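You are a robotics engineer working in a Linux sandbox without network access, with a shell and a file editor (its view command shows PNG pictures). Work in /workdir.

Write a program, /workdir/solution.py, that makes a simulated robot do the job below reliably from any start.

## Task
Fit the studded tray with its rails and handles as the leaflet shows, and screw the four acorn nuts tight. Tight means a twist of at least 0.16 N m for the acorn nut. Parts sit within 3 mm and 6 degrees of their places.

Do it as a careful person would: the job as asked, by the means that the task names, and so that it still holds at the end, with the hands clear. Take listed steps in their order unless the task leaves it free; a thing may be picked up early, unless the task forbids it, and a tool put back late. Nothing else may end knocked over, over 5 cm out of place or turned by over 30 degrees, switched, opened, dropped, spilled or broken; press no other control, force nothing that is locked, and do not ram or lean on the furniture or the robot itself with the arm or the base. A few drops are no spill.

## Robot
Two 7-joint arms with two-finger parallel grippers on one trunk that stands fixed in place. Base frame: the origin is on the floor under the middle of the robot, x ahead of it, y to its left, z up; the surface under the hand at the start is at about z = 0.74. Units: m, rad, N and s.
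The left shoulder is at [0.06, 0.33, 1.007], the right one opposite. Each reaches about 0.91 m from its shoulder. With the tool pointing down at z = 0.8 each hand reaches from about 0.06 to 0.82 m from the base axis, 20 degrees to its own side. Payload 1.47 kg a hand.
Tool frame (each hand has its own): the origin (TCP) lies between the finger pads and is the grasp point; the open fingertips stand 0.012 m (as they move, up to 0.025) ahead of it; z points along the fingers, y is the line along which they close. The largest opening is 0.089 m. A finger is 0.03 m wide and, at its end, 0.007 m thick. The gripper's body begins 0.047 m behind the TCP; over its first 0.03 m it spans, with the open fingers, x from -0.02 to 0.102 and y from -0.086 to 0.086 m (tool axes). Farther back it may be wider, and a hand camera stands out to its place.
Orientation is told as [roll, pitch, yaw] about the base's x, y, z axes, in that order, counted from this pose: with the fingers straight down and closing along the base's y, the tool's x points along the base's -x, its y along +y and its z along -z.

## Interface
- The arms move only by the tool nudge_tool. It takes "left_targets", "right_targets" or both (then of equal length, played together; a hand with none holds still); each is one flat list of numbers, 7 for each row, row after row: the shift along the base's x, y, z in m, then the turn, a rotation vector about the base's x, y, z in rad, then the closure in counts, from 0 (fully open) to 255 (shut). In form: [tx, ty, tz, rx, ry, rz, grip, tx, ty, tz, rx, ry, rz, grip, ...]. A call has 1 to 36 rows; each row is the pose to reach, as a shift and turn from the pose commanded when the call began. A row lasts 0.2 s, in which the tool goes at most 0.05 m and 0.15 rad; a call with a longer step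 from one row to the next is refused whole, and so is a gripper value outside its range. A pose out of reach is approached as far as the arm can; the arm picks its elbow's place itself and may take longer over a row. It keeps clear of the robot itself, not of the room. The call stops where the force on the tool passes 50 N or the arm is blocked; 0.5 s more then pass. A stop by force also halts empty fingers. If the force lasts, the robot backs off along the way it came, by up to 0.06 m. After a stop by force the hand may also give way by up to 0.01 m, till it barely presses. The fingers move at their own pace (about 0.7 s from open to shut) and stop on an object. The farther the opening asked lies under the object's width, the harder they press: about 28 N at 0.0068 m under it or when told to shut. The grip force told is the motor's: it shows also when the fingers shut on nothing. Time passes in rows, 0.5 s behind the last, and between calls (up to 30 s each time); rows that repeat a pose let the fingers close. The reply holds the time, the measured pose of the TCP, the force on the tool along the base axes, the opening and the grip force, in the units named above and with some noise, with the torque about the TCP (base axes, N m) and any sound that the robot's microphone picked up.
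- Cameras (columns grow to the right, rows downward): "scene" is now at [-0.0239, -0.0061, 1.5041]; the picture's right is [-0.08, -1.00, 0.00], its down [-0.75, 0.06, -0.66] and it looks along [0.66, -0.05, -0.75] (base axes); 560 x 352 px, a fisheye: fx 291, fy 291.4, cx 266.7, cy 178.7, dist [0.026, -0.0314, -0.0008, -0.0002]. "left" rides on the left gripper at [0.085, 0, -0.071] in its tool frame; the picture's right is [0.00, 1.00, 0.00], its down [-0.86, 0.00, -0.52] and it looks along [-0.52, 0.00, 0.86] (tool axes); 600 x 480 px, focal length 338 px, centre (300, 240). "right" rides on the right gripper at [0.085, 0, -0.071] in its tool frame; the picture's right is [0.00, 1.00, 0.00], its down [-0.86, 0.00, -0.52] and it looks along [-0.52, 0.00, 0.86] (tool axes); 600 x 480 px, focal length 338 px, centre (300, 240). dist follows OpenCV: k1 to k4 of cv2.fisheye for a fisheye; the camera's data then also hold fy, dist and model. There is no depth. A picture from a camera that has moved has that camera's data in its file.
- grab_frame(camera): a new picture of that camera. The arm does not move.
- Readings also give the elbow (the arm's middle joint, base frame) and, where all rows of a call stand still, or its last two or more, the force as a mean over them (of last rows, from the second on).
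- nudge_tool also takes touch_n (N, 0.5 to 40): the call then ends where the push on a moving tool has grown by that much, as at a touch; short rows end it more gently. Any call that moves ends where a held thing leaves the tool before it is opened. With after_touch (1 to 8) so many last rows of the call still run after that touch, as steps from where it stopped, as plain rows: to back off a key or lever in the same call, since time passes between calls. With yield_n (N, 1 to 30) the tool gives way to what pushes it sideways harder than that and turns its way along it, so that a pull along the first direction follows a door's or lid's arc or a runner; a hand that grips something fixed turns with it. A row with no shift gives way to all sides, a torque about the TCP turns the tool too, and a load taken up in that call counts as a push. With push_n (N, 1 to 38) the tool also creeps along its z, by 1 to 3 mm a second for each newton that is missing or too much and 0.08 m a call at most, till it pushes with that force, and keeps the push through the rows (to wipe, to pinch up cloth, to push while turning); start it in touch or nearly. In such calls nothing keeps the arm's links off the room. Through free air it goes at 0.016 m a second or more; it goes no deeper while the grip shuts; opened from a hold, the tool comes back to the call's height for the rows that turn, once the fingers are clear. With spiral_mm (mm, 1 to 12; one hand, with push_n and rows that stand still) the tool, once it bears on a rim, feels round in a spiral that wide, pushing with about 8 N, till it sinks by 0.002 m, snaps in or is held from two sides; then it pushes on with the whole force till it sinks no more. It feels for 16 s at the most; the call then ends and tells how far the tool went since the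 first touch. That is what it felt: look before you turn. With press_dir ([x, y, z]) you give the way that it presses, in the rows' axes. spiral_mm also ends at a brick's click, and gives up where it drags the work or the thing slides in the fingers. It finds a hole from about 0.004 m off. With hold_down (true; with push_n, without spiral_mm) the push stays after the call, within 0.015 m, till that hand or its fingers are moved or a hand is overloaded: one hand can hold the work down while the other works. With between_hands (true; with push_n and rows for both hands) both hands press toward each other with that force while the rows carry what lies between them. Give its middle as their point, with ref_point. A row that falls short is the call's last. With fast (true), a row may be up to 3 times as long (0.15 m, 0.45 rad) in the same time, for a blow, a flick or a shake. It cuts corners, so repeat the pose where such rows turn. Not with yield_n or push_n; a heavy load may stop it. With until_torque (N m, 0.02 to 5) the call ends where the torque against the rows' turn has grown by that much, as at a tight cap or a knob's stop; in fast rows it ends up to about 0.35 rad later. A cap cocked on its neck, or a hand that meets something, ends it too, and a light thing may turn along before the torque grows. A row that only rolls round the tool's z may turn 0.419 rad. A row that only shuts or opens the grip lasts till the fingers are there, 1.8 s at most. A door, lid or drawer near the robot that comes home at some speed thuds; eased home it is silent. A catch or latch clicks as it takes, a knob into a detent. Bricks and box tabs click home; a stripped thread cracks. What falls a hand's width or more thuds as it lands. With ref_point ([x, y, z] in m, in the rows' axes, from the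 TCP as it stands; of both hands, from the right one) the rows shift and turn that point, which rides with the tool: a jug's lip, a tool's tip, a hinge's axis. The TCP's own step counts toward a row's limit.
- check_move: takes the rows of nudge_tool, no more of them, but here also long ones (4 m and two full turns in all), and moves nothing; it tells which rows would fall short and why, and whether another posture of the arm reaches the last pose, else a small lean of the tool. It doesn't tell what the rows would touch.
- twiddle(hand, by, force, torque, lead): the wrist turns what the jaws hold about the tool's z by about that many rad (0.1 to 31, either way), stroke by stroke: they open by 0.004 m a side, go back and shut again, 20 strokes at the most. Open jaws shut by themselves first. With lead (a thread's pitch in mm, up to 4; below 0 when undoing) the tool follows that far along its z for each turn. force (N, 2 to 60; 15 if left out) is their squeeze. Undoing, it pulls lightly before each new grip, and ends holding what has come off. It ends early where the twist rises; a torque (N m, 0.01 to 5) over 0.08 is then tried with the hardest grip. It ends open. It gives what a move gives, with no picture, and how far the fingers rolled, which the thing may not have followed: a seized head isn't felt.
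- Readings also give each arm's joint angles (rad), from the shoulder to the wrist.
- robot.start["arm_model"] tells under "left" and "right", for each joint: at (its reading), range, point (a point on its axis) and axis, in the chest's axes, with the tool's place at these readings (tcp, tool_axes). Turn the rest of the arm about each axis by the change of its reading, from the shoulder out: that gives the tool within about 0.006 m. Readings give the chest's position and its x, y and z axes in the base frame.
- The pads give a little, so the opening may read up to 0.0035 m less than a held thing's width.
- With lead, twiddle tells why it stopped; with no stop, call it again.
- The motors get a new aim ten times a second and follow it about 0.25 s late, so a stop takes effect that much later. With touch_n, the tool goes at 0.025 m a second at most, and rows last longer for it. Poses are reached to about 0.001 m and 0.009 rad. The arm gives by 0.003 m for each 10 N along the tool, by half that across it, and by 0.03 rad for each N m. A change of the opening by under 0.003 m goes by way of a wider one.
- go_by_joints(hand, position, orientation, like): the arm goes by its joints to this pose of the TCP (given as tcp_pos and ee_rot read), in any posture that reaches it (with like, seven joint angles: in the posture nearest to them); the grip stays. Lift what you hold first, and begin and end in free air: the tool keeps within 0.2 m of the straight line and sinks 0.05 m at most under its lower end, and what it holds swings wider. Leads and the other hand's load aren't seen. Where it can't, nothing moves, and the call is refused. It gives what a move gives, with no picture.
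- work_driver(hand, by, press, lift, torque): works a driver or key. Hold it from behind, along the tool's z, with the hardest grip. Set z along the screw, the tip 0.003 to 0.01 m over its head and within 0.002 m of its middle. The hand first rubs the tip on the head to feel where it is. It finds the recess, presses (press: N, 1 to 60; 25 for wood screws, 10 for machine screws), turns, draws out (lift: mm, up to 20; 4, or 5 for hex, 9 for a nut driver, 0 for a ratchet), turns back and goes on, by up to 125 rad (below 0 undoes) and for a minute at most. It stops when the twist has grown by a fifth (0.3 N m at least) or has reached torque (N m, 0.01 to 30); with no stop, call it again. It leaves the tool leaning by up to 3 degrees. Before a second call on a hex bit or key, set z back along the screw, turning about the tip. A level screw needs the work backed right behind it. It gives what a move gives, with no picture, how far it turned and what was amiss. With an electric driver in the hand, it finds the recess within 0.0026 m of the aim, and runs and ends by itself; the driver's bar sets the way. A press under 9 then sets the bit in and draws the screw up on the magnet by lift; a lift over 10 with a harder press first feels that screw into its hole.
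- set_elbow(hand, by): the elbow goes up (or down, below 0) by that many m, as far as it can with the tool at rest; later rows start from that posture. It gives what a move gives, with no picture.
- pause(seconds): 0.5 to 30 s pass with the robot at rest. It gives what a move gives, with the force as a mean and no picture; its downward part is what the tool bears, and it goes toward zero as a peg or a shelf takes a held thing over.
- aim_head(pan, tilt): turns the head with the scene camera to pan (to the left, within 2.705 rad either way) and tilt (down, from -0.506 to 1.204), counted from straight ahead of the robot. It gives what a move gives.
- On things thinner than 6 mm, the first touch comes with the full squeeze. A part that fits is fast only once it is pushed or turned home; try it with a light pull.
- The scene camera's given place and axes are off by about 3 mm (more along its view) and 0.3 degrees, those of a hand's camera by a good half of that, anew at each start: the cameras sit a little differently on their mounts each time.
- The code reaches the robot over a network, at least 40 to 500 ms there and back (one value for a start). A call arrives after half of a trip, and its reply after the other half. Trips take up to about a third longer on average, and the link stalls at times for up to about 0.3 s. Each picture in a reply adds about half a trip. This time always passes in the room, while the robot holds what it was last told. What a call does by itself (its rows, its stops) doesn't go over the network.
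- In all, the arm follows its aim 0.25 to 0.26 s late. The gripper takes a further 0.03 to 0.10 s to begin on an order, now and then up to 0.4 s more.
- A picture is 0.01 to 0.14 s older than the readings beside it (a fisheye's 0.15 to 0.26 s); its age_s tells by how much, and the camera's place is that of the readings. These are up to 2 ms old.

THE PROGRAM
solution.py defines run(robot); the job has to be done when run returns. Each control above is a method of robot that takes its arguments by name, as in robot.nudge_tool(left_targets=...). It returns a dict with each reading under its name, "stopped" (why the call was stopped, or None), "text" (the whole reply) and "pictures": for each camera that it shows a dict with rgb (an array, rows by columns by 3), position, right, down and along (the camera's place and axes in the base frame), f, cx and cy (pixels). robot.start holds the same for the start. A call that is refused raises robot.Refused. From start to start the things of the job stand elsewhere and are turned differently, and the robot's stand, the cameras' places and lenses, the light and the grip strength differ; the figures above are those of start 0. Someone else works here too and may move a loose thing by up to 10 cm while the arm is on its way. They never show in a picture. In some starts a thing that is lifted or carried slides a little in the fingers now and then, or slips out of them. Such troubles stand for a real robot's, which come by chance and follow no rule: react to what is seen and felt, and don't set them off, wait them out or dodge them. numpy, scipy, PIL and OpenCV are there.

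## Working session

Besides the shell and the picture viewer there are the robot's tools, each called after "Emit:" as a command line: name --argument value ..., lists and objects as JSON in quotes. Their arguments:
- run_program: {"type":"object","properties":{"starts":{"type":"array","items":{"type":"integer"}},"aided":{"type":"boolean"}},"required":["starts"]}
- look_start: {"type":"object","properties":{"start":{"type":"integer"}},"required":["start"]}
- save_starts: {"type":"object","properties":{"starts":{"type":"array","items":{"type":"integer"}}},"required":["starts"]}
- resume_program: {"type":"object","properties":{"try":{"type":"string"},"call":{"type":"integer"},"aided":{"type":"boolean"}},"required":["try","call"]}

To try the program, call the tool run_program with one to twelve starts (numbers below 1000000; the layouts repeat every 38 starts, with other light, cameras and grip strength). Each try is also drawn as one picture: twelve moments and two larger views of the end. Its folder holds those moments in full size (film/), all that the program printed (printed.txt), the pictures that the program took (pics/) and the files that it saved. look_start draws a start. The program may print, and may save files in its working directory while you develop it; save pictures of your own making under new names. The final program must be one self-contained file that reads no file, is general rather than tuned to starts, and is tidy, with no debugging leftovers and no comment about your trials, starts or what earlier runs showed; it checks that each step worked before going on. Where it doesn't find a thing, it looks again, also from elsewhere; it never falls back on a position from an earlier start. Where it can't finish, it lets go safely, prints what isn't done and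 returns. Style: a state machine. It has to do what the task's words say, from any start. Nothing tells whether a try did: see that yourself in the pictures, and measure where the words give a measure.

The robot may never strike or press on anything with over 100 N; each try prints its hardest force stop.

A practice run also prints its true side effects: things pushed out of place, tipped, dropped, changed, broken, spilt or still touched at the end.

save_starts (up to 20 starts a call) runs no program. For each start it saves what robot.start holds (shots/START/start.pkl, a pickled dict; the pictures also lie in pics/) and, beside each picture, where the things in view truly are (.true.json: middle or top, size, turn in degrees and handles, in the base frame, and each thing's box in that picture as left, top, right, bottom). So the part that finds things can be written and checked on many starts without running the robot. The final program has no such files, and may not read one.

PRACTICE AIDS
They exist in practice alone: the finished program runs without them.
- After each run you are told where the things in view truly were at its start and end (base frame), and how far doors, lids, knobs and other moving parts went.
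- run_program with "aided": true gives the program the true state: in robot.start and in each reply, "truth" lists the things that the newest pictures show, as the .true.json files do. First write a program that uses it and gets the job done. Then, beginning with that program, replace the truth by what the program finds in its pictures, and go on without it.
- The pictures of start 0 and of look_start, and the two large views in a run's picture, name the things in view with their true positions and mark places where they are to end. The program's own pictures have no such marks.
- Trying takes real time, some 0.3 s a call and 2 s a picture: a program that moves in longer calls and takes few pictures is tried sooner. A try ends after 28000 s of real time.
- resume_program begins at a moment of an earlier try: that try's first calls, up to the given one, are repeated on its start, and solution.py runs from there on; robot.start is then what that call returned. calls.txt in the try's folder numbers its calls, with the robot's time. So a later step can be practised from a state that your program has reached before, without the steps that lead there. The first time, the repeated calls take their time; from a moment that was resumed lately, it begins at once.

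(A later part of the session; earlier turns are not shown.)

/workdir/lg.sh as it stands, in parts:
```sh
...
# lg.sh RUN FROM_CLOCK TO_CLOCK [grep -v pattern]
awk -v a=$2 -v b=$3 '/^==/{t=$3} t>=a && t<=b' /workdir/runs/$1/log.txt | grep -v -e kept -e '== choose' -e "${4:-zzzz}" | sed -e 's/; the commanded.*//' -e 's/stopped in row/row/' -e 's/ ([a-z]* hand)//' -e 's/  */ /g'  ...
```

```bash
cd /workdir; cat src/b_vision.py
```

```text
# ---------------------------------------------------------------- pictures

def fill(image, outlines, value):
    for points in outlines:
        cv2.fillConvexPoly(image, cv2.convexHull(np.round(np.clip(points, -3e4, 3e4) * 16).astype(np.int32)), value, shift=4)
    return image


def ramp(image, low, high):
    return np.float32(np.clip((image - low) / (high - low), 0, 1))


def disc(size):
    return cv2.getStructuringElement(cv2.MORPH_ELLIPSE, (size, size))


def most(mask, otherwise):
    return mask if np.count_nonzero(mask) > 3000 else otherwise


class View:
    """A picture as layers of evidence from -1 to 1, with a mask of what the gripper leaves in sight."""

    def __init__(self, picture, arm=None):
        self.picture, self.arm = picture, arm
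        self.f, self.centre = picture['f'], np.array([picture['cx'], picture['cy']], float)
        rgb = picture['rgb']
        if picture.get('dist') is not None:
            lens = np.array([[self.f, 0, picture['cx']], [0, picture['fy'], picture['cy']], [0, 0, 1]])
            plain = np.array([[self.f, 0, picture['cx']], [0, self.f, picture['cy']], [0, 0, 1]])
            rgb = cv2.fisheye.undistortImage(rgb, lens, np.array(picture['dist'], float), Knew=plain)
        self.grey = rgb.mean(axis=2, dtype=np.float32)
        red, green, blue = cv2.split(np.log(cv2.GaussianBlur(np.float32(rgb), (0, 0), 0.6) + 6))
        felt = ramp(green - red, 0, 0.1) * ramp(green - blue, 0.1, 0.18) * ramp(green, 3.3, 3.7)
        lit = most(felt > 0.9, self.grey >= np.median(self.grey))
        cast = np.clip(np.median((green - blue)[lit]) - 0.27, -0.06, 0.06)
        around = np.maximum(np.log(cv2.medianBlur(rgb[..., 1].copy(), 61) + 6.0), np.median(green[lit]))
        spare = np.clip(np.log(255) - around, 0.25, 0.72)
        gleam = cv2.morphologyEx(ramp((green - around) / spare, 0.35, 1), cv2.MORPH_OPEN, np.ones((3, 3)))
        brass = cv2.morphologyEx(2 * ramp(green - blue - cast + 1.2 * gleam, 0.46, 0.78) - 1, cv2.MORPH_CLOSE, disc(3))
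        brown = most((red - green > 0.1) & (green - blue - cast > 0.28) & (green > np.median(green[lit]) - 0.4), lit)
        wood = ramp(green - np.median(green[brown]), -0.65, -0.45)
        for hue in (red - green, green - blue):
            wood = wood * ramp(np.abs(hue - np.median(hue[brown])), 0.14, 0.08)
        self.layers = {'felt': felt - wood, 'other': 1 - 2 * np.minimum(felt + wood, 1), 'brass': brass, 'grey': self.grey}
        self.seen = np.ones_like(self.grey)
        self.place(arm.mount if arm else np.zeros(9))
        if arm:
            self.hide([piece @ arm.R.T + arm.p for piece in gripper(arm.width)[:4]], 6)

    def place(self, mount):
        """Corrects the camera's given pose by a shift and a turn in its own axes, and by the arm's own offset."""
        given = np.array([self.picture[axis] for axis in ('right', 'down', 'along')], float)
        self.position = self.picture['position'] + mount[:3] @ given + mount[6:]
        self.axes = turn(mount[3:6]) @ given

    def project(self, points):
        local = (points - self.position) @ self.axes.T
        return self.centre + self.f * local[..., :2] / np.maximum(local[..., 2:], 0.01)

    def land(self, pixels, z):
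        rays = np.concatenate([(pixels - self.centre) / self.f, np.ones_like(pixels[..., :1])], -1) @ self.axes
        return self.position + rays * (z - self.position[2]) / rays[..., 2:]

    def hide(self, pieces, margin):
        mask = fill(np.zeros(self.seen.shape, np.uint8), [self.project(piece) for piece in pieces], 1)
        self.seen = self.seen * (1 - cv2.dilate(mask, np.ones((2 * margin + 1,) * 2, np.uint8)))

    def without(self, things):
        view = copy.copy(self)
        view.hide([piece for thing in things for piece in thing.outline()], 2)
        return view

    def blanked(self, area):
        """This view with no brass where it shows an area of the table, which is given as a map."""
        view, pixels = copy.copy(self), np.dstack(np.indices(self.seen.shape)[::-1])
        view.layers = dict(self.layers, brass=np.where(SPACE.lookup(area, self.land(pixels, TABLE)), -1, self.layers['brass']))
        return view


class Grid:
    """A map of the table around a place, with rows along y and columns along x."""

    def __init__(self, middle, half, cell):
        self.middle, self.half, self.cell = np.array(middle[:2]), np.array(half), cell
        self.corner = self.middle - self.half
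        self.size = tuple(round(2 * h / cell) for h in half)

    def cells(self, points):
        return (points[..., :2] - self.corner) / self.cell

    def point(self, row, column):
        return np.append(self.corner + self.cell * np.array([column, row]), 0.0)

    def points(self):
        rows, columns = np.indices(self.size[::-1])
        return np.dstack([self.corner + self.cell * np.dstack([columns, rows]), 0 * rows])

    def lookup(self, values, points):
        cells = np.clip(np.int32(self.cells(points) + 0.5), 0, np.subtract(self.size, 1))
        return values[cells[..., 1], cells[..., 0]]

    def evidence(self, views, layer, z, doubt=0.6):
        total = weight = 0
        for view in views:
            pixels = np.float32([[150, 100], [450, 100], [450, 300], [150, 300]])
            warp = cv2.getPerspectiveTransform(pixels, np.float32(self.cells(view.land(pixels, z))))
            total = total + cv2.warpPerspective(view.layers[layer] * view.seen, warp, self.size)
            weight = weight + cv2.warpPerspective(view.seen, warp, self.size)
        return total / (weight + doubt)


SPACE = Grid((0.6, 0.0), (0.5, 0.8), MM)


# ---------------------------------------------------------------- finding things

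COLOURS = {'board': 'felt', 'tray': 'other', 'barrel': 'other', 'tumbler': 'other'}


class Match:
    """Compares a thing's outline with the evidence near a place, in the nearest views that show it."""

    def __init__(self, views, thing, slack, count=6):
        self.patches = []
        points = np.vstack(thing.outline())
        for view in sorted(views, key=lambda view: np.linalg.norm(thing.p - view.position)):
            pixel = np.linalg.norm(thing.p - view.position) / view.f
            pixels = view.project(points)
            low = np.int32(np.maximum(pixels.min(0) - slack / pixel, 0))
            high = np.int32(np.minimum(pixels.max(0) + slack / pixel, view.seen.shape[::-1]))
            area = np.s_[low[1]:high[1], low[0]:high[0]]
            if len(self.patches) < count and min(high - low) > slack / pixel and view.seen[area].mean() > 0.15:
                zoom = int(np.clip(400 / np.sqrt(np.prod(high - low)), 1, 3))
                colour = view.layers[COLOURS.get(thing.kind, 'brass')]
                layers = cv2.resize(cv2.merge([colour[area] * view.seen[area], view.seen[area]]), None, fx=zoom, fy=zoom)
                self.patches.append((view, low, zoom, layers, (pixel / zoom / MM) ** 2))
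        self.ray = unit(sum((unit(view.position - thing.p) for view, *_ in self.patches), 0.01 * UP))

    def rate(self, thing):
        """Sets the thing's score, the evidence under it in square mm, and its cover, the mean of that evidence."""
        sums, outline = np.zeros(2), thing.outline()
        points, cuts = np.vstack(outline), np.cumsum([len(piece) for piece in outline[:-1]], dtype=int)
        for view, low, zoom, layers, scale in self.patches:
            mask = fill(np.zeros(layers.shape[:2], np.uint8), np.split((view.project(points) - low + 0.5) * zoom - 0.5, cuts), 1)
            sums += np.array(cv2.mean(layers, mask)[:2]) * cv2.countNonZero(mask) * scale
        thing.score, thing.cover = sums[0], sums[0] / (sums[1] + 100)
        return thing

    def fit(self, thing, shifts, turns, steps):
        """Climbs by shifts along, and turns about, the given directions, in shrinking steps of so many mm."""
        best = self.rate(thing)
        points = np.vstack(thing.outline()) - thing.p
        moves = [(np.array(way), 0 * UP) for way in shifts]
        moves += [(0 * UP, axis / (0.7 * np.linalg.norm(np.cross(points, axis), axis=1).max())) for axis in turns]
        for step in steps:
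            for _ in range(12):
                before = best
                for shift, rotation in moves:
                    for d in (step * MM, -step * MM):
                        trial = self.rate(best.moved(d * shift, d * rotation))
                        if trial.score > best.score:
                            best = trial
                            break
                if best is before:
                    break
        return best


SMALL = ('baluster', 'nut')
RESTS = {'baluster': (0, 90), 'nut': (0, 52, 90, 134), 'rail': (0,), 'handle': (0, 92), 'tray': (0,), 'board': (0,)}


def rests(kind, step, tilts=None):
    """The ways a thing can stand or lie, about step rad apart in yaw."""
    for tilt in np.radians(tilts or RESTS[kind]):
        one_way = kind in SMALL and not tilt
        span = 2 * np.pi if tilt and kind != 'baluster' else np.pi
        for yaw in [0.0] if one_way else np.arange(0, span - 1e-6, span / round(span / step)):
            yield turn(UP * yaw) @ turn([tilt, 0, 0] if kind == 'handle' else [0, tilt, 0])


def sweep(views, grid, free, shapes, count):
    """Slides the shapes' outlines over the map and returns them at the places that show the most brass."""
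    slices, best, which = {}, np.full(grid.size[::-1], -1, np.float32), np.zeros(grid.size[::-1], int)
    for index, shape in enumerate(shapes):
        points = []
        for piece in shape.outline():
            ends = piece[:len(piece) // 2].mean(0), piece[len(piece) // 2:].mean(0)
            points += list(np.linspace(*ends, 3 + 2 * int(apart(*ends) / 0.04))[1::2])
        score = 0
        for point in points:
            level = round(point[2] / 0.004)
            if level not in slices:
                slices[level] = cv2.dilate(grid.evidence(views, 'brass', level * 0.004), np.ones((3, 3)))
            shift = np.float32([[1, 0, -round(point[0] / grid.cell)], [0, 1, -round(point[1] / grid.cell)]])
            score = score + cv2.warpAffine(slices[level], shift, grid.size, flags=cv2.INTER_NEAREST, borderValue=-1)
        score = cv2.blur(score / len(points), (3, 3))
        which[score > best] = index
        best = np.maximum(best, score)
    found, best = [], np.where(free, best, -1)
    while len(found) < count and best.max() > 0:
        row, column = np.unravel_index(best.argmax(), best.shape)
        found.append(shapes[which[row, column]].moved(grid.point(row, column)))
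        cv2.circle(best, (int(column), int(row)), int(0.018 / grid.cell), -1.0, -1)
    return found


def find_slab(views, grid, kind, z):
    """Finds the board or the tray as the rectangle that holds the most of its colour."""
    evidence, best = grid.evidence(views, COLOURS[kind], z, 0.3), None
    for R in rests(kind, 0.06):
        slab = Thing(kind, z * UP, R)
        half = int(np.abs(slab.outline()[0][:, :2]).max() / grid.cell) + 1
        kernel = fill(np.zeros((2 * half + 1,) * 2, np.float32), [slab.outline()[0][:, :2] / grid.cell + half], 1)
        scores = cv2.filter2D(evidence, -1, kernel / kernel.sum(), borderType=cv2.BORDER_CONSTANT)
        slab = slab.moved(grid.point(*np.unravel_index(scores.argmax(), scores.shape)))
        slab.score = scores.max()
        best = slab if best is None or slab.score > best.score else best
    return Match(views, best, 0.03, len(views)).fit(best, LEVEL, [UP], (4, 2, 1))


def find_tumblers(views, grid, area):
    """The round things of a tumbler's size in an area of the map."""
    radius = np.hypot(*np.mgrid[-11:12, -11:12]) * grid.cell
    inside, around = np.float32(radius < 0.023), np.float32(abs(radius - 0.037) < 0.006)
    kernel = inside / inside.sum() - around / around.sum()
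    scores, tumblers = cv2.filter2D(grid.evidence(views, 'other', 0.785), -1, kernel) * area, []
    while scores.max() > 0.75:
        row, column = np.unravel_index(scores.argmax(), scores.shape)
        guess = Thing('tumbler', grid.point(row, column) + TABLE * UP)
        body = Match(views, guess, 0.015).fit(guess, LEVEL, [], (3, 1.5))
        if body.cover > 0.6:
            rim = Thing('rim', body.p)
            tumblers.append(Thing('tumbler', Match(views, rim, 0.01).fit(rim, LEVEL, [], (2, 1)).p))
        cv2.circle(scores, (int(column), int(row)), 11, 0.0, -1)
    return tumblers


def find_clutter(views, board):
    """A map of heights for what stands around the board: tumblers, low things, and wide ones behind it that lean back."""
    grid = Grid(SPACE.middle, SPACE.half, 4 * MM)
    x, y, _ = np.moveaxis(board.local(grid.points()), -1, 0)
    behind, beside = (x > 0.19) & (abs(y) < 0.32), (x > -0.15) & (abs(y) > 0.31)
    tumblers = find_tumblers(views, grid, beside)
    views = [view.without(tumblers) for view in views]
    low, wide = (cv2.morphologyEx(np.uint8(area & (cv2.blur(grid.evidence(views, 'other', z), (3, 3)) > 0.2)),
                                  cv2.MORPH_OPEN, disc(size))
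                 for area, z, size in ((beside, 0.785, 7), (behind, 0.745, 19)))
    depth = np.cumsum(cv2.dilate(wide, disc(5)), axis=1) * grid.cell
    heights = np.maximum(np.minimum(TABLE + 3 * depth, 1.05), np.where(cv2.dilate(low, disc(3)), 0.802, TABLE))
    heights = cv2.resize(np.float32(heights), SPACE.size, interpolation=cv2.INTER_NEAREST)
    return fill(heights, [SPACE.cells(tumbler.outline()[0]) for tumbler in tumblers], 0.8)


RINGS = [(0, (62.7, 65.2), 20), (0, (24.1, 27.1), 8), (0, (12.0,), 6), (92.3, (21.6,), 8), (-92.3, (21.6,), 8)]


def centre_on_rings(view, tray, reach):
    grid = Grid(tray.p, np.full(2, 0.07 + reach), 0.5 * MM)
    floor = grid.evidence([view], 'grey', TRAY_FLOOR, 0.01)
    lines = np.minimum(cv2.morphologyEx(floor, cv2.MORPH_TOPHAT, np.ones((7, 7))), 60)
    radius = np.hypot(*np.mgrid[-138:139, -138:139]) / 2
    kernel = sum(np.exp(-((radius - r) / 0.9) ** 2) / np.sqrt(r) for x, radii, _ in RINGS if not x for r in radii)
    scores = cv2.filter2D(lines, -1, kernel - cv2.GaussianBlur(kernel, (0, 0), 4))[140:-140, 140:-140]
    place = grid.point(*np.add(np.unravel_index(scores.argmax(), scores.shape), 140))
    return Thing('tray', place + TRAY_FLOOR * UP, tray.R)


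def ring_marks(view, tray, reach):
    """Pixels on the rings engraved in the tray's floor, each with its ring's place and radius."""
    marks = []
    for x, radii, sectors in RINGS:
        span = 1.25 + (reach if x else 1.5)
        offsets = np.arange(-span, span + 0.1, 0.25)
        for middle in circle(sectors):
            rays = np.array([heading(middle + a) for a in np.linspace(-2, 2, 11) / sectors])
            points = (x * heading(0) + np.add.outer(offsets, radii)[..., None, None] * rays) * MM @ tray.R.T + tray.p
            pixels = np.float32(view.project(points)).reshape(len(offsets), -1, 2)
            if cv2.remap(view.seen, pixels, None, cv2.INTER_NEAREST).min() < 1:
                continue
            profile = cv2.remap(view.grey, pixels, None, cv2.INTER_CUBIC).mean(axis=1)
            ridge = profile[5:-5] - (profile[:-10] + profile[10:]) / 2
            k = ridge.argmax()
            if 0 < k < len(ridge) - 1 and ridge[k] > 12:
                before, peak, after = ridge[k - 1:k + 2]
                offset = offsets[k + 5] + 0.125 * (before - after) / (before - 2 * peak + after)
                point = (x * heading(0) + (radii[0] + offset) * heading(middle)) * MM @ tray.R.T + tray.p
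                marks.append([*view.project(point), x, radii[0]])
    return np.reshape(marks, (-1, 4))


def fit_rings(sightings, tray, arms=()):
    """Fits the tray's pose, and the camera mounts of the given arms, to pairs of a view and its ring marks.

    The tray's score counts the marks that agree, its cover those of them on the rosettes, which give its yaw.
    """
    spread = np.repeat([2 * MM, 0.002, 1 * MM], 3)

    def posed(values):
        for arm, mount in zip(arms, values[3:].reshape(-1, 9)):
            arm.mount = mount * spread
        for view, _ in sightings:
            view.place(view.arm.mount)
        return tray.moved(np.append(values[:2], 0) * MM, UP * values[2] * 0.01)

    def misses(values):
        pose, errors = posed(values), [0.01 * values[:3], 0.25 * values[3:]]
        for view, marks in sightings:
            local = pose.local(view.land(marks[:, :2], TRAY_FLOOR)) / MM
            errors.append(np.hypot(local[:, 0] - marks[:, 2], local[:, 1]) - marks[:, 3])
        return np.concatenate(errors)

    values = np.concatenate([np.zeros(3)] + [arm.mount / spread for arm in arms])
    for scale in (1.0, 0.3):
        values = least_squares(misses, values, loss='cauchy', f_scale=scale).x
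    agree = np.abs(misses(values)[len(values):]) < 0.4
    result = posed(values)
    result.score, result.cover = agree.sum(), np.count_nonzero(np.vstack([marks for _, marks in sightings])[agree, 2])
    return result


def sight_tray(view, tray, reach=0.012):
    """The tray as this one view shows it, with the ring marks."""
    tray = centre_on_rings(view, tray, reach)
    for span in (4.0, 1.5):
        marks = ring_marks(view, tray, span)
        tray = fit_rings([(view, marks)], tray)
    return tray, marks


def levels_under(thing, board, tray):
    """The heights of the surfaces that a thing may rest on."""
    x, y, _ = board.local(thing.p)
    off_board = max(abs(x) - 0.18, abs(y) - 0.3)
    if np.all(np.abs(tray.local(thing.p)[:2]) < [0.135, 0.087]):
        return [TRAY_FLOOR]
    if thing.kind == 'rail' and 0.1 < x < 0.18 and abs(y) < 0.04:
        return [RACK]
    return [FELT] * bool(off_board < 0.005) + [TABLE] * bool(off_board > -0.005)


def identify(views, near, levels, steps):
    """Which small part lies at the place of a guess, and how."""
    match = Match(views, Thing('nut', near.p), 0.02)
    guesses = []
    for level in levels:
        middle = match.fit(Thing('nut', near.p).resting(level - 0.002), LEVEL, [], (4, 2)).p
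        for kind in SMALL:
            for tilt in RESTS[kind]:
                ways = [match.rate(Thing(kind, middle, R).resting(level)) for R in rests(kind, 0.5, [tilt])]
                ways.sort(key=lambda way: -way.score)
                guesses += [match.fit(way, LEVEL, [], steps[:2]) for way in ways[:2 * len(steps) ** 2]]
    guesses.sort(key=lambda guess: -guess.score)
    fits = [match.fit(guess, LEVEL, [UP] * (guess.tilt > 0.1), steps) for guess in guesses[:6]]
    return max(fits, key=lambda fit: fit.score * (1.01 if fit.tilt < 0.1 else 1))


def refine(views, thing, levels, steps):
    """Fits a long part as resting level, or askew if that fits clearly better."""
    match = Match(views, thing, 0.015, 8)
    along = unit(thing.R[:, 0] * [1, 1, 0])
    across = np.cross(UP, along)
    askew = match.fit(thing, [across, match.ray, along], [UP, across] + [along] * (thing.kind == 'handle'), steps)
    roll = np.arctan2(-askew.R[:, 2] @ across, askew.R[2, 2])
    R = turn(UP * azimuth(askew.R[:, 0])) @ turn([np.sign(roll) * np.radians(RESTS['handle'][int(abs(roll) > 0.8)]), 0, 0])
    fits = [match.fit(Thing(thing.kind, askew.p, R).resting(z), [across, along], [UP], steps) for z in levels]
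    level = max(fits, key=lambda fit: fit.score)
    return askew if askew.cover > level.cover + (0.12 if thing.kind == 'rail' else 0.05) else level


def recognise(views, guess, levels, steps):
    return (identify if guess.kind in SMALL else refine)(views, guess, levels, steps)


def plausible(thing, views):
    if thing.kind != 'handle':
        return thing.cover > (0.5 if thing.kind == 'rail' else 0.2)
    barrel = Thing('barrel', thing.p, thing.R)
    return thing.cover > 0.2 and Match(views, barrel, 0.01).rate(barrel).cover > 0.1


def find_parts(views, board, tray, clutter, known):
    """The loose parts in the views: the long ones first, then the small ones among what these leave unexplained."""
    grid = Grid(board.p + [0.02, 0, 0], (0.28, 0.52), 2 * MM)
    free = (SPACE.lookup(clutter, grid.points()) < FELT) & (board.local(grid.points())[..., 0] > -0.24)
    behind = cv2.dilate(np.uint8(clutter > 0.83), np.ones((15, 61)))
    found, views = [], [view.without(known).blanked(behind) for view in views]
    for kind, step, levels, count in (('rail', 0.04, (TABLE, FELT, RACK), 4), ('handle', 0.09, (TABLE, FELT, TRAY_FLOOR), 6),
                                      ('baluster', 1.6, (TABLE, FELT, TRAY_FLOOR), 20)):
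        shapes = [Thing(kind, 0 * UP, R).resting(z) for R in rests(kind, step) for z in levels]
        for guess in sweep(views, grid, free, shapes, count):
            if Match(views, guess, 0.01).rate(guess).cover > -0.3:
                thing = recognise(views, guess, levels_under(guess, board, tray), (1.5,) if kind == 'baluster' else (3, 1.5, 0.7))
                if plausible(thing, views):
                    found.append(thing)
                    views = [view.without([thing]) for view in views]
    return found
```

```bash
cd /workdir; nproc; free -g | head -2; cat tmp/h.py; cat tmp/layouts.txt | cut -c1-220 | head -50; ls runs | tail -8
```

```text
2
               total        used        free      shared  buff/cache   available
Mem:               3           0           3           0           0           3
import sys,time; sys.path.insert(0,'/workdir')
from tools import *
import glob
src=''.join(open(f).read() for f in sorted(glob.glob('/workdir/src/[a-z]_*.py')))
exec(compile(src,'all','exec'))
np.set_printoptions(precision=4,suppress=True,linewidth=160)
KIND={'brass baluster':'baluster','acorn nut':'nut','side rail':'rail','arched handle':'handle','studded tray':'tray','green work board':'board','tumbler':'tumbler'}
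class FakeArm:
    def __init__(s,name): s.name=name; s.mount=np.zeros(9)
    def at(s,read):
        s.p=np.array(read[s.name+'_tcp_pos']); s.R=Rotation.from_euler('xyz',read[s.name+'_ee_rot']).as_matrix()@TOOL_DOWN; s.width=read[s.name+'_gripper_width']; return s
def views_of(path):
    D=dataset(path); A={n:FakeArm(n) for n in('left','right')}
    for d in D: d['view']=View(d['pic'],A[d['hand']].at(d['read']) if d['hand']!='scene' else None)
    return D,A
def overlay(view,things,sc=1,ev=False):
    im=view.picture['rgb'].copy()
    if ev: im=np.dstack([np.uint8(127+127*view.layers[ev if isinstance(ev,str) else 'brass']*view.seen)]*3)
    im=cv2.resize(im,None,fx=sc,fy=sc,interpolation=cv2.INTER_CUBIC)
    for t in things:
        m=fill(np.zeros(im.shape[:2],np.uint8),[(view.project(p)+0.5)*sc-0.5 for p in t.outline()],1)
        cs,_=cv2.findContours(m,cv2.RETR_LIST,cv2.CHAIN_APPROX_NONE)
        cv2.drawContours(im,cs,-1,{'nut':(255,0,0),'baluster':(0,255,255)}.get(t.kind,(255,0,255)),1)
    return im
def zoomed(view,things,P,half=45,sc=4,ev=False):
    im=overlay(view,things,sc,ev); u,v=np.int32(view.project(np.array(P))*sc); h=half*sc
    im=cv2.copyMakeBorder(im,2*h,2*h,2*h,2*h,0)
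    return im[max(v+h,0):v+3*h,max(u+h,0):u+3*h][::-1,::-1]

def setup(path):
    D,A=views_of(path)
    b=find_slab([D[0]['view']],Grid(np.array([0.6,0]),np.array([0.45,0.7]),5*MM),'board',FELT)
    S=[d['view'] for d in D if d['tag']=='survey']; C=[d['view'] for d in D if d['tag']=='tray']
    tr=find_slab(S,Grid(b.p,np.array([0.24,0.4]),4*MM),'tray',TRAY_FLOOR)
    si=[(v,sight_tray(v,tr)[1]) for v in C]; tr=fit_rings(si,tr,list(A.values()))
    for d in D[1:]: d['view'].place(d['view'].arm.mount)
    b=Match(S,b,0.02,12).fit(b,LEVEL,[UP],(4,2,1,0.5))
    return D,A,S,b,tr
def centre(t): return t.p+t.R[:,2]*0.021 if t.kind=='handle' else t.p
def report(F,T):
    T=[t for t in T if KIND.get(t['name']) in('baluster','nut','rail','handle')]; used=set()
    for f in F:
        k=min(range(len(T)),key=lambda k:apart(T[k]['centre'],centre(f))); t=T[k]; e=(centre(f)-t['centre'])*1000
        if np.hypot(*e[:2])<12:
            used.add(k); bad=KIND[t['name']]!=f.kind or abs(np.degrees(f.tilt)-t['tilt'])>6
            if bad or f.cover<0.4 or np.abs(e).max()>3: print('   %-9s cover %.2f score %5.0f err %5.1f %5.1f %5.1f tilt %3.0f/%3.0f %s'%(f.kind,f.cover,f.score,*e,np.degrees(f.tilt),t['tilt'],'WRONG '+t['name'] if bad else ''))
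        else: print('   %-9s cover %.2f score %5.0f EXTRA'%(f.kind,f.cover,f.score),f.p)
    for k,t in enumerate(T):
        if k not in used: print('   MISSED',t['name'],t['centre'],t['tilt'])
SURV=[('014',n) for n in (8,10,17,22,23,14,6,12)]+[('015',36),('015',30)]
SETS=[('011',1),('011',8),('011',22),('011',31),('013',39),('013',60),('013',36),('013',17)]
def quick(st):
    r,m,b,tr=pk('/workdir/tmp/cache.pkl')[st]; D=dataset(f'/workdir/runs/{r}_start{st}/data.pkl'); A={n:FakeArm(n) for n in m}
    for n in m: A[n].mount=m[n]
    for d in D[1:]: d['view']=View(d['pic'],A[d['hand']].at(d['read']))
    return D,[d['view'] for d in D if d['tag']=='survey'],Thing('board',*b),Thing('tray',*tr)
def topdown(m): return np.ascontiguousarray(np.swapaxes(m,0,1)[::-1,::-1])
class FakeLink:
    def __init__(s): s.state=load(0)
def true_thing(t):
    k=KIND[t['name']]; yaw=np.radians(t['yaw']); tilt=np.radians(t['tilt']); c=np.array(t['centre'])
    if k in SMALL: return Thing(k,c,turn(UP*(yaw+np.pi/2))@turn([0,tilt if t['tilt']>10 else 0,0]))
    if k=='handle':
        R=turn(UP*yaw)@turn([tilt if t['tilt']>30 else 0,0,0]); return Thing(k,c-R[:,2]*0.021,R)
    if k=='tray': return Thing(k,[c[0],c[1],TRAY_FLOOR],turn(UP*yaw))
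    if k=='board': return Thing(k,[c[0],c[1],FELT],turn(UP*(yaw+np.pi/2)))
    return Thing(k,c,turn(UP*yaw))
def true_world(i):
    T=truth(i); th=[true_thing(t) for t in T if KIND.get(t['name']) not in(None,'tumbler')]
    b=[t for t in th if t.kind=='board'] or [Thing('board',np.mean([t.p for t in th if t.kind=='rail'],0)*[1,1,0]+[-0.14,0,FELT])]; b=b[0]
    tr=[t for t in th if t.kind=='tray'][0]; parts=[t for t in th if t.kind not in('board','tray')]
    H=np.full(SPACE.size[::-1],TABLE,np.float32); P=SPACE.points(); x,y=P[...,0]-b.p[0],P[...,1]-b.p[1]
    for dx in (0.06,0.141):
        for dy in (-0.362,-0.443,-0.524): H[np.hypot(x-dx,y-dy)<0.0255]=0.8
    H[np.hypot((x-0.21)/1.1,y-0.495)<0.17]=0.802
    w=(x>0.22)&(y>-0.2)&(y<0.27); H[w]=np.clip(TABLE+3*(x-0.23),TABLE,1.05)[w]
    return b,tr,parts,H
-- 0 [0.4183, 0.1982, 1.0836] [0.4333, -0.1632, 1.0674] [0.0, 0.0001, 1.0069] [-0.077, 0.846]
   studded  (0.585 -0.020 0.784|-90,0) [0.274, 0.178, 0.064]
   green wo (0.615 -0.020 0.750|-90,0) [0.6, 0.36, 0.02]
   side rai (0.733 -0.020 0.764|-90,0) (0.777 -0.020 0.764|-90,0) [0.258, 0.018, 0.008]
   arched h (0.493 0.290 0.772|68,5) (0.585 -0.210 0.777|0,0) [0.162, 0.018, 0.05]
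   brass ba (0.415 0.029 0.754|59,0) (0.740 0.190 0.766|104,0) (0.759 0.154 0.766|-145,0) (0.420 0.280 0.754|98,0) [0.018, 0.018, 0.028]
   acorn nu (0.448 -0.138 0.767|87,0) (0.752 -0.213 0.767|-120,0) (0.484 -0.291 0.767|-94,0) (0.598 -0.277 0.767|-61,0) [0.025, 0.025, 0.03]
   other [('tumbler', [0.675, -0.382, 0.769])]
-- 1 [0.5382, 0.3554, 1.0014] [0.4476, -0.118, 1.0582] [0.0001, -0.0, 1.0069] [0.309, 1.201]
   studded  (0.509 0.102 0.784|89,0) [0.274, 0.178, 0.064]
   green wo (0.565 0.080 0.750|-90,0) [0.6, 0.36, 0.02]
   side rai (0.683 0.080 0.764|-90,0) (0.727 0.080 0.764|-90,0) [0.258, 0.018, 0.008]
   arched h (0.470 0.435 0.771|49,6) (0.673 -0.131 0.777|179,0) [0.162, 0.018, 0.05]
   brass ba (0.362 0.261 0.749|-91,90) (0.539 0.264 0.766|-96,0) (0.365 0.333 0.754|152,0) (0.580 0.279 0.766|-134,0) [0.018, 0.018, 0.028]
   acorn nu (0.659 -0.254 0.752|-148,134) (0.566 -0.254 0.752|-172,134) (0.516 -0.260 0.755|169,0) (0.569 -0.076 0.767|28,0) [0.025, 0.025, 0.03]
   other [('tumbler', [0.625, -0.282, 0.769]), ('unfinished tray', [0.775, 0.575, 0.761])]
-- 2 [0.4088, 0.2171, 1.0795] [0.4318, -0.1664, 1.0017] [0.0001, 0.0, 1.0071] [0.133, 0.822]
   studded  (0.535 0.030 0.784|-90,0) [0.274, 0.178, 0.064]
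   green wo (0.565 0.030 0.750|-90,0) [0.6, 0.36, 0.02]
   side rai (0.683 0.030 0.764|-90,0) (0.727 0.030 0.764|-90,0) [0.258, 0.018, 0.008]
   arched h (0.380 0.119 0.772|110,5) (0.535 -0.160 0.777|0,0) [0.162, 0.018, 0.05]
   brass ba (0.360 0.306 0.749|-93,90) (0.359 0.223 0.754|100,0) (0.577 0.239 0.766|105,0) (0.442 0.266 0.766|-131,0) [0.018, 0.018, 0.028]
   acorn nu (0.399 0.009 0.767|-63,0) (0.371 -0.191 0.755|179,0) (0.414 -0.215 0.767|-60,0) (0.476 -0.305 0.755|-135,0) [0.025, 0.025, 0.03]
   other [('tumbler', [0.625, -0.332, 0.769]), ('tumbler', [0.625, -0.413, 0.769])]
-- 3 [0.3758, 0.2705, 1.0773] [0.4908, -0.099, 1.0027] [0.0001, 0.0, 1.007] [0.182, 1.004]
   studded  (0.517 0.105 0.784|-87,0) [0.274, 0.178, 0.064]
   green wo (0.615 0.080 0.750|-90,0) [0.6, 0.36, 0.02]
   side rai (0.733 0.080 0.764|-90,0) (0.777 0.080 0.764|-90,0) [0.258, 0.018, 0.008]
   arched h (0.585 0.270 0.777|0,0) (0.622 -0.115 0.777|6,0) [0.162, 0.018, 0.05]
   brass ba (0.412 0.333 0.754|-114,0) (0.646 0.137 0.766|81,0) (0.464 0.356 0.766|58,0) (0.555 0.393 0.754|101,0) [0.018, 0.018, 0.028]
   acorn nu (0.640 -0.071 0.767|93,0) (0.407 -0.100 0.752|113,90) (0.651 -0.216 0.767|-54,0) (0.745 -0.190 0.767|-115,0) [0.025, 0.025, 0.03]
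   other [('tumbler', [0.675, -0.282, 0.769]), ('tumbler', [0.675, -0.363, 0.769])]
-- 4 [0.382, 0.2611, 1.0846] [0.4761, -0.1175, 1.0051] [0.0001, 0.0001, 1.0069] [0.604, 0.838]
   studded  (0.585 0.127 0.784|-92,0) [0.274, 0.178, 0.064]
   green wo (0.615 0.126 0.750|-92,0) [0.6, 0.36, 0.02]
   side rai (0.733 0.123 0.764|-92,0) (0.777 0.122 0.764|-92,0) [0.258, 0.018, 0.008]
   arched h (0.595 0.345 0.777|-3,0) (0.613 -0.035 0.777|-2,0) [0.162, 0.018, 0.05]
   brass ba (0.527 0.453 0.749|178,90) (0.459 0.360 0.766|7,0) (0.592 0.289 0.766|-74,0) (0.778 0.336 0.766|-16,0) [0.018, 0.018, 0.028]
   acorn nu (0.430 -0.083 0.767|111,0) (0.728 -0.175 0.767|32,0) (0.412 -0.147 0.755|-111,0) (0.747 -0.063 0.767|-15,0) [0.025, 0.025, 0.03]
   other [('tumbler', [0.675, -0.232, 0.769]), ('tumbler', [0.675, -0.313, 0.769])]
-- 5 [0.448, 0.1155, 1.0214] [0.3938, -0.243, 1.0446] [0.0, -0.0, 1.0068] [0.272, 1.068]
   studded  (0.535 -0.070 0.784|-90,0) [0.274, 0.178, 0.064]
   green wo (0.565 -0.070 0.750|-90,0) [0.6, 0.36, 0.02]
   side rai (0.683 -0.070 0.764|-90,0) (0.727 -0.070 0.764|-90,0) [0.258, 0.018, 0.008]
   arched h (0.535 0.120 0.777|0,0) (0.566 -0.302 0.777|25,0) [0.162, 0.018, 0.05]
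   brass ba (0.426 0.135 0.766|-107,0) (0.466 0.215 0.766|95,0) (0.411 0.271 0.754|65,0) (0.588 0.170 0.766|75,0) [0.018, 0.018, 0.028]
   acorn nu (0.685 -0.292 0.767|-15,0) (0.472 -0.411 0.755|-133,0) (0.388 -0.203 0.767|131,0) (0.732 -0.271 0.767|176,0) [0.025, 0.025, 0.03]
   other [('tumbler', [0.625, -0.432, 0.769])]
-- 6 [0.4306, 0.1699, 0.998] [0.427, -0.1789, 1.0813] [0.0001, 0.0, 1.0071] [0.213, 0.853]
   studded  (0.554 0.041 0.784|-15,0) [0.274, 0.178, 0.064]
014_start6
014_start8
015_start30
015_start36
016_start22
017_start0
017_start13
017_start30
```

```bash
cd /workdir; cat runs/017_start0/printed.txt | head -20; grep -n '==\|!!!' runs/017_start0/log.txt | grep -v choose | awk '{printf "%s %s %s | ", $2,$3,$4} END{print ""}' | cut -c1-2000; sed -n 135,200p runs/017_start0/log.txt | grep -v kept | sed -e 's/; the commanded.*//' -e 's/stopped in row/row/' -e 's/ ([a-z]* hand)//' -e 's/  */ /g' | cut -c1-200
```

```text
slide_on: the rail does not find its stud
slide_on: the rail does not come to rest on its seat
inspect: the rail is not where it was
inspect: no hand can get at the rail
inspect: no hand can get at the rail
inspect: no hand can get at the rail
inspect: no hand can get at the rail
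inspect: no hand can get at the rail
inspect: no hand can get at the rail
inspect: no hand can get at the rail
inspect: no hand can get at the rail
inspect: no hand can get at the rail
Not fitted: 1 x rail, 2 x handle, 4 x nut
survey 0.0000 left | inspect 111.9000 left | pick 124.8000 left | carry 139.6000 left | slide_on 143.9000 left | confirm 152.6000 left | inspect 167.0000 left | pick 183.9000 left | carry 198.1000 left | slide_on 201.9000 left | confirm 214.4000 left | inspect 220.7000 left | pick 231.9000 left | carry 248.7000 left | slide_on 255.8000 left | confirm 268.2000 left | inspect 279.5000 right | pick 294.3000 right | carry 313.1000 right | slide_on 319.4000 right | confirm 337.1000 right | inspect 342.9000 right | pick 355.2000 right | carry 372.3000 right | slide_on 374.6000 right | confirm 386.8000 right | inspect 393.1000 right | pick 404.3000 right | carry 424.1000 right | slide_on 431.6000 right | slide_on the rail | recover 487.6000 right | carry 487.6000 right | set_down 495.1000 right | inspect 499.3000 right | pick 507.9000 right | carry 519.8000 right | slide_on 527.2000 right | slide_on the rail | recover 577.0000 right | carry 577.0000 right | set_down 584.4000 right | inspect 588.6000 right | inspect the rail | recover 599.0000 right | survey 599.0000 right | inspect 677.5000 right | inspect no hand | recover 696.3000 right | inspect 696.3000 right | inspect no hand | recover 710.6000 right | inspect 710.6000 right | inspect no hand | recover 730.9000 right | inspect 730.9000 right | inspect no hand | recover 745.1000 right | inspect 745.1000 right | inspect no hand | recover 761.8000 right | inspect 761.8000 right | inspect no hand | recover 782.1000 right | inspect 782.1000 right | inspect no hand | recover 799.4000 right | inspect 799.4000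 right | inspect no hand | recover 813.2000 right | inspect 813.2000 right | inspect no hand | recover 829.3000 right | finish 829.3000 right | 
 #280 nudge 439.3000 r [0.5206, -0.0153, 0.836] F [0.1, -0.2, -1.9] T [-0.05, 0.01, 0.0] w 0.0135 row 5: touch
 feel 0.0000 0.0000 off [0.2842 0.1225] [-0.1158 -0.5775] depth 1.6 left 23.4 True
 #289 nudge 447.5000 r [0.521, -0.0137, 0.837] F [-0.1, -1.1, 0.2] T [0.11, 0.0, -0.01] w 0.0135 row 5: touch
 feel 0.0015 0.0000 off [0.2842 1.2225] [0.2842 1.0225] depth 0.6 left 24.4 True
 #298 nudge 455.6000 r [0.5215, -0.016, 0.8357] F [0.4, 0.3, -0.6] T [0.03, -0.02, -0.01] w 0.0119 row 5: touch
 feel -0.0015 0.0000 off [-0.6158 -2.2775] [ 0.7842 -1.2775] depth 1.9 left 23.1 True
 #307 nudge 463.7000 r [0.5202, -0.0161, 0.8366] F [1.9, -2.5, -0.5] T [-0.1, -0.06, -0.02] w 0.0119 row 5: touch
 feel 0.0000 0.0015 off [-1.6158 0.6225] [-0.5158 -1.3775] depth 1.0 left 24.0 True
 #316 nudge 471.8000 r [0.5225, -0.0152, 0.8367] F [-0.3, 0.0, -1.2] T [0.0, 0.02, 0.05] w 0.0119 row 5: touch
 feel 0.0000 -0.0015 off [ 1.0842 -0.0775] [ 1.7842 -0.4775] depth 0.9 left 24.1 True
 #323 nudge 478.3000 r [0.5214, -0.011, 0.8388] F [0.6, 0.5, 0.1] T [0.21, -0.01, -0.08] w 0.0119 row 4: touch
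 feel 0.0030 0.0000 off [0.0842 3.1225] [0.6842 3.7225] depth -1.2 left 26.2 True
 #332 nudge 486.6000 r [0.5209, -0.0173, 0.8366] F [1.5, 2.0, -0.9] T [0.07, -0.06, -0.1] w 0.0119 row 5: touch
 feel -0.0030 0.0000 off [-0.7158 -2.8775] [ 0.1842 -2.5775] depth 1.0 left 24.0 True
!!!! slide_on the rail does not find its stud
== recover 487.6000 right
== carry 487.6000 right
 held 0.58 0.77 fit [14.328 1.5 12.8557] true (array([-0.7933, 0.2994, 0.7046]), 20) 0.0119 [-0.1 -0.6 -1.7] [ 0.353 1.127 0.171 0.911 -0.41 0.817 -0.927]
== set_down 495.1000 right
 #337 nudge 497.0000 r [0.7743, -0.0253, 0.7842] F [-0.9, -1.0, -0.1] T [0.04, 0.01, 0.02] w 0.0119 row 4: touch
 set down [ 1.9942 -2.497 2.6499]
== choose 499.3000 right
== inspect 499.3000 right
 seen rail 0 0.82 [ 0.7839 -0.0219 0.764 ] err 0.9 0.1 0.0 tilt 0 moved 3.7 3
 plan right 1.86 gap 0.0210 lean [ 0. -0.35] held [ 4. 0. 20.] seat 4 [ 0.5137 -0.019 0.795 ] 0
== pick 507.9000 right
 hover 0.77 [ 1.0026 0.4648 -0.1697] pose [ 0.663 1.07 -0.421 0.944 0.258 0.862 1.948] ease 0.09
 gripped 0.0140 shift [-0.0585 0. 0.269 ] [ 0.3 -0.7 1.3]
== carry 519.8000 right
 held 0.74 0.85 fit [8.0883 1. 7.0811] true (array([ 0.6092, 0.6858, -0.3474]), 3) 0.0140 [ 0.5 -0.1 -1.4] [ 0.297 0.663 0.298 1.471 0.002 1.323 -1.002]
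== slide_on 527.2000 right
 #364 nudge 533.9000 r [0.52, -0.0238, 0.8368] F [-0.7, -1.2, 0.0] T [0.08, -0.01, 0.03] w 0.0140 row 5: touch
 feel 0.0000 0.0000 off [-0.4108 -0.1257] [-1.2108 -0.9257] depth 2.2 left 22.8 True
 #373 nudge 542.1000 r [0.5209, -0.024, 0.8373] F [-0.7, -0.3, -0.5] T [0.07, 0.0, 0.07] w 0.0140 row 5: touch
 feel 0.0015 0.0000 off [-0.6108 -1.8257] [-0.3108 -1.1257] depth 1.7 left 23.3 True
 #382 nudge 550.1000 r [0.5216, -0.0219, 0.8389] F [0.6, 0.6, 0.7] T [0.14, -0.04, 0.0] w 0.0140 row 4: touch
 feel -0.0015 0.0000 off [0.1892 0.8743] [0.3892 0.9743] depth 0.1 left 24.9 True
 #391 nudge 558.4000 r [0.5231, -0.022, 0.8384] F [0.2, -0.6, -1.7] T [-0.02, 0.0, 0.03] w 0.0123 row 5: touch
 feel 0.0000 0.0015 off [1.6892 0.5743] [1.8892 0.8743] depth 0.6 left 24.4 True
 #400 nudge 566.5000 r [0.5203, -0.0231, 0.8368] F [0.0, -0.7, -0.4] T [0.03, 0.02, -0.02] w 0.0123 row 5: touch
 feel 0.0000 -0.0015 off [-2.3108 0.1743] [-0.9108 -0.2257] depth 2.2 left 22.8 True
 #404 nudge 571.1000 r [0.5208, -0.0246, 0.8321] F [-0.5, -0.4, -1.6] T [0.0, 0.01, 0.05] w 0.0123 row 7: touch
 feel 0.0030 0.0000 off [-0.3108 -2.7257] [-0.4108 -1.7257] depth 6.9 left 18.1 True
 #405 nudge 572.5000 r [0.5201, -0.0247, 0.8304] F [-2.4, 1.4, -0.6] T [-0.01, 0.04, 0.07] w 0.0123 row 3: touch
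 on left 16.4 True
 #406 nudge 573.6000 r [0.5201, -0.0245, 0.8299] F [-3.0, 0.2, -0.4] T [0.07, 0.05, 0.04] w 0.0123 row 3: touch
 on left 15.9 True
 #407 nudge 574.7000 r [0.5201, -0.0245, 0.8299] F [-2.6, 0.0, -0.4] T [0.03, 0.03, 0.06] w 0.0123 row 3: touch
 on left 15.9 True
 #408 nudge 575.9000 r [0.5201, -0.0245, 0.8299] F [-3.4, 0.0, 0.9] T [0.07, 0.06, 0.09] w 0.0123 row 3: touch
 on left 15.9 True
 #409 nudge 577.0000 r [0.5202, -0.0245, 0.8299] F [-6.5, -0.8, 2.3] T [0.04, 0.11, 0.04] w 0.0123 row 3: touch
 on left 15.9 True
!!!! slide_on the rail does not come to rest on its seat
== recover 577.0000 right
== carry 577.0000 right
 held 0.77 0.86 fit [ 8.3154 -0.5 7.201 ] true (array([ 0.3199, -0.2521, -1.2579]), 20) 0.0123 [-0.3 1.6 -1.3] [ 0.599 1.208 -0.361 0.799 0.216 0.859 1.974]
== set_down 584.4000 right
 #413 nudge 586.2000 r [0.7789, -0.0175, 0.7833] F [0.0, 0.4, 0.3] T [0.05, -0.03, -0.04] w 0.0123 row 5: touch
 set down [1.2521 0.217 0.321 ]
== choose 588.6000 right
```

```bash
cd /workdir; sed -n 100,135p runs/017_start0/log.txt | grep -v kept | sed -e 's/; the commanded.*//' -e 's/stopped in row/row/' -e 's/ ([a-z]* hand)//' -e 's/  */ /g' | cut -c1-200; echo ------; grep -n '!!!!\|^== ' runs/017_start30/log.txt | grep -v choose | awk '{printf "%s %s %s | ", $2,$3,$4} END{print ""}' | cut -c1-3500
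```

```text
== inspect 342.9000 right
 seen rail 0 0.80 [ 0.7342 -0.019 0.764 ] err 1.2 1.0 0.0 tilt 0 moved 0.4 3
 plan right 2.06 gap 0.0210 lean [0. 0.35] held [-4. 0. 20.] seat 5 [ 0.6577 -0.0193 0.795 ] 0
== pick 355.2000 right
 hover 0.75 [ 1. -0.0001 -0. ] pose [ 0.295 0.853 0.274 1.285 -0.52 0.761 -0.789] ease 0.94
 gripped 0.0142 shift [-0.4164 -0. -0.429 ] [-0.8 -0.4 0.8]
== carry 372.3000 right
 held 0.77 0.85 fit [0.8911 1. 0.8767] true (array([-0.6403, 0.4186, 0.0262]), 0) 0.0142 [-0.9 -0.3 -0.9] [ 0.278 0.644 0.302 1.613 -0.572 0.67 -0.66 ]
== slide_on 374.6000 right
 #237 nudge 382.7000 r [0.6516, -0.0148, 0.8259] F [-0.1, -0.9, -0.3] T [0.0, -0.02, 0.02] w 0.0142 row 9: touch
 feel 0.0000 0.0000 off [-0.5678 -0.0964] [0.0322 0.0036] depth 12.4 left 12.6 True
 #238 nudge 384.4000 r [0.6517, -0.0145, 0.8179] F [-0.6, -0.3, -1.1] T [-0.02, 0.05, 0.01] w 0.0137 row 5: touch
 on left 4.6 True
 #239 nudge 385.8000 r [0.6516, -0.0146, 0.814] F [-1.2, 0.2, -0.6] T [0.05, 0.06, -0.01] w 0.0137 row 4: touch
 on left 0.7 True
== confirm 386.8000 right
 tray 0 2 92 29 shift 0.34 err 0.9 1.0 0.0 tilt 0
 confirm rail 5 0.47 0.61 [ 2. 1. -3.] err -0.3 0.7 0.0 tilt 0
== choose 393.1000 right
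== inspect 393.1000 right
 seen rail 0 0.84 [ 0.7783 -0.0188 0.764 ] err 1.3 1.2 0.0 tilt 0 moved 0.4 3
 plan right 1.60 gap 0.0210 lean [0. 0.35] held [ 4. 0. 20.] seat 4 [ 0.5137 -0.019 0.795 ] 0
== pick 404.3000 right
 hover 0.73 [ 0.9977 -0.4739 -0.173 ] pose [ 0.354 1.012 0.173 0.997 -0.391 0.846 -0.93 ] ease 0.23
 gripped 0.0144 shift [ 0.2092 -0. -1.2269] [ 0.8 0.5 -0.4]
== carry 424.1000 right
 held 0.77 0.90 fit [10.0113 -0.5 8.6796] true (array([-1.4228, -0.5348, -0.1256]), 1) 0.0144 [-0.1 -0.3 -1.8] [ 0.668 0.67 -0.187 1.44 0.288 1.365 1.97 ]
== slide_on 431.6000 right
 #280 nudge 439.3000 r [0.5206, -0.0153, 0.836] F [0.1, -0.2, -1.9] T [-0.05, 0.01, 0.0] w 0.0135 row 5: touch
------
survey 0.0000 left | inspect 121.2000 left | pick 130.7000 left | carry 149.0000 left | slide_on 155.6000 left | confirm 162.3000 left | inspect 168.5000 left | pick 182.1000 left | carry 197.2000 left | slide_on 202.1000 left | confirm 224.9000 left | inspect 232.3000 left | pick 249.6000 left | carry 264.5000 left | slide_on 268.2000 left | confirm 281.2000 left | inspect 292.4000 left | pick 307.7000 left | carry 319.2000 left | slide_on 327.9000 left | confirm 350.1000 left | inspect 358.8000 left | pick 371.3000 left | carry 381.8000 left | slide_on 384.7000 left | confirm 395.4000 left | inspect 402.1000 left | pick 413.5000 left | carry 434.3000 left | slide_on 436.8000 left | confirm 461.3000 left | inspect 467.6000 left | pick 481.7000 left | carry 497.7000 left | slide_on 501.9000 left | confirm 521.5000 left | inspect 528.7000 left | pick 540.8000 left | carry 549.2000 left | slide_on 553.5000 left | slide_on the handle | recover 562.4000 left | carry 562.4000 left | set_down 566.9000 left | inspect 571.9000 left | inspect the handle | recover 585.9000 left | survey 585.9000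 left | inspect 661.3000 left | pick 672.6000 left | pick the fingers | recover 692.5000 left | inspect 695.3000 left | pick 702.6000 left | carry 712.2000 left | slide_on 721.1000 left | slide_on the handle | recover 730.0000 left | carry 730.0000 left | set_down 738.7000 left | inspect 743.0000 left | pick 753.2000 left | carry 763.2000 left | slide_on 772.0000 left | confirm 780.5000 left | inspect 789.5000 left | inspect the nut | recover 803.2000 left | inspect 810.1000 right | pick 821.7000 right | carry 840.8000 right | set_down 844.3000 right | inspect 854.2000 left | pick 870.7000 left | carry 887.2000 left | set_down 894.4000 left | inspect 898.7000 left | pick 912.7000 left | carry 923.1000 left | start_nut 926.7000 left | screw 937.8000 left | screw nudge_tool was | recover 939.1000 left | inspect 946.5000 right | pick 959.8000 right | carry 979.5000 right | start_nut 982.7000 right | start_nut the right | recover 989.5000 right | carry 989.5000 right | set_down 994.0000 right | inspect 998.3000 right | inspect the nut | recover 1009.5000 right | inspect 1009.5000 right | pick 1024.9000 right | carry 1037.5000 right | set_down 1040.7000 right | inspect 1044.8000 right | pick 1058.2000 right | carry 1072.5000 right | set_down 1079.0000 right | inspect 1083.3000 right | pick 1096.3000 right | carry 1108.4000 right | start_nut 1113.0000 right | start_nut the nut | recover 1160.0000 right | carry 1160.0000 right | set_down 1166.5000 right | inspect 1170.7000 right | inspect the nut | recover 1181.4000 right | inspect 1181.4000 right | pick 1194.1000 right | carry 1212.3000 right | carry the right | recover 1219.8000 right | carry 1219.8000 right | set_down 1228.5000 right | inspect 1232.7000 right | pick 1250.6000 right | carry 1266.6000 right | carry nudge_tool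 was | recover 1275.0000 right | carry 1275.0000 right | set_down 1285.4000 right | inspect 1289.7000 right | pick 1310.7000 right | carry 1327.0000 right | set_down 1330.6000 right | finish 1334.9000 right | 
```

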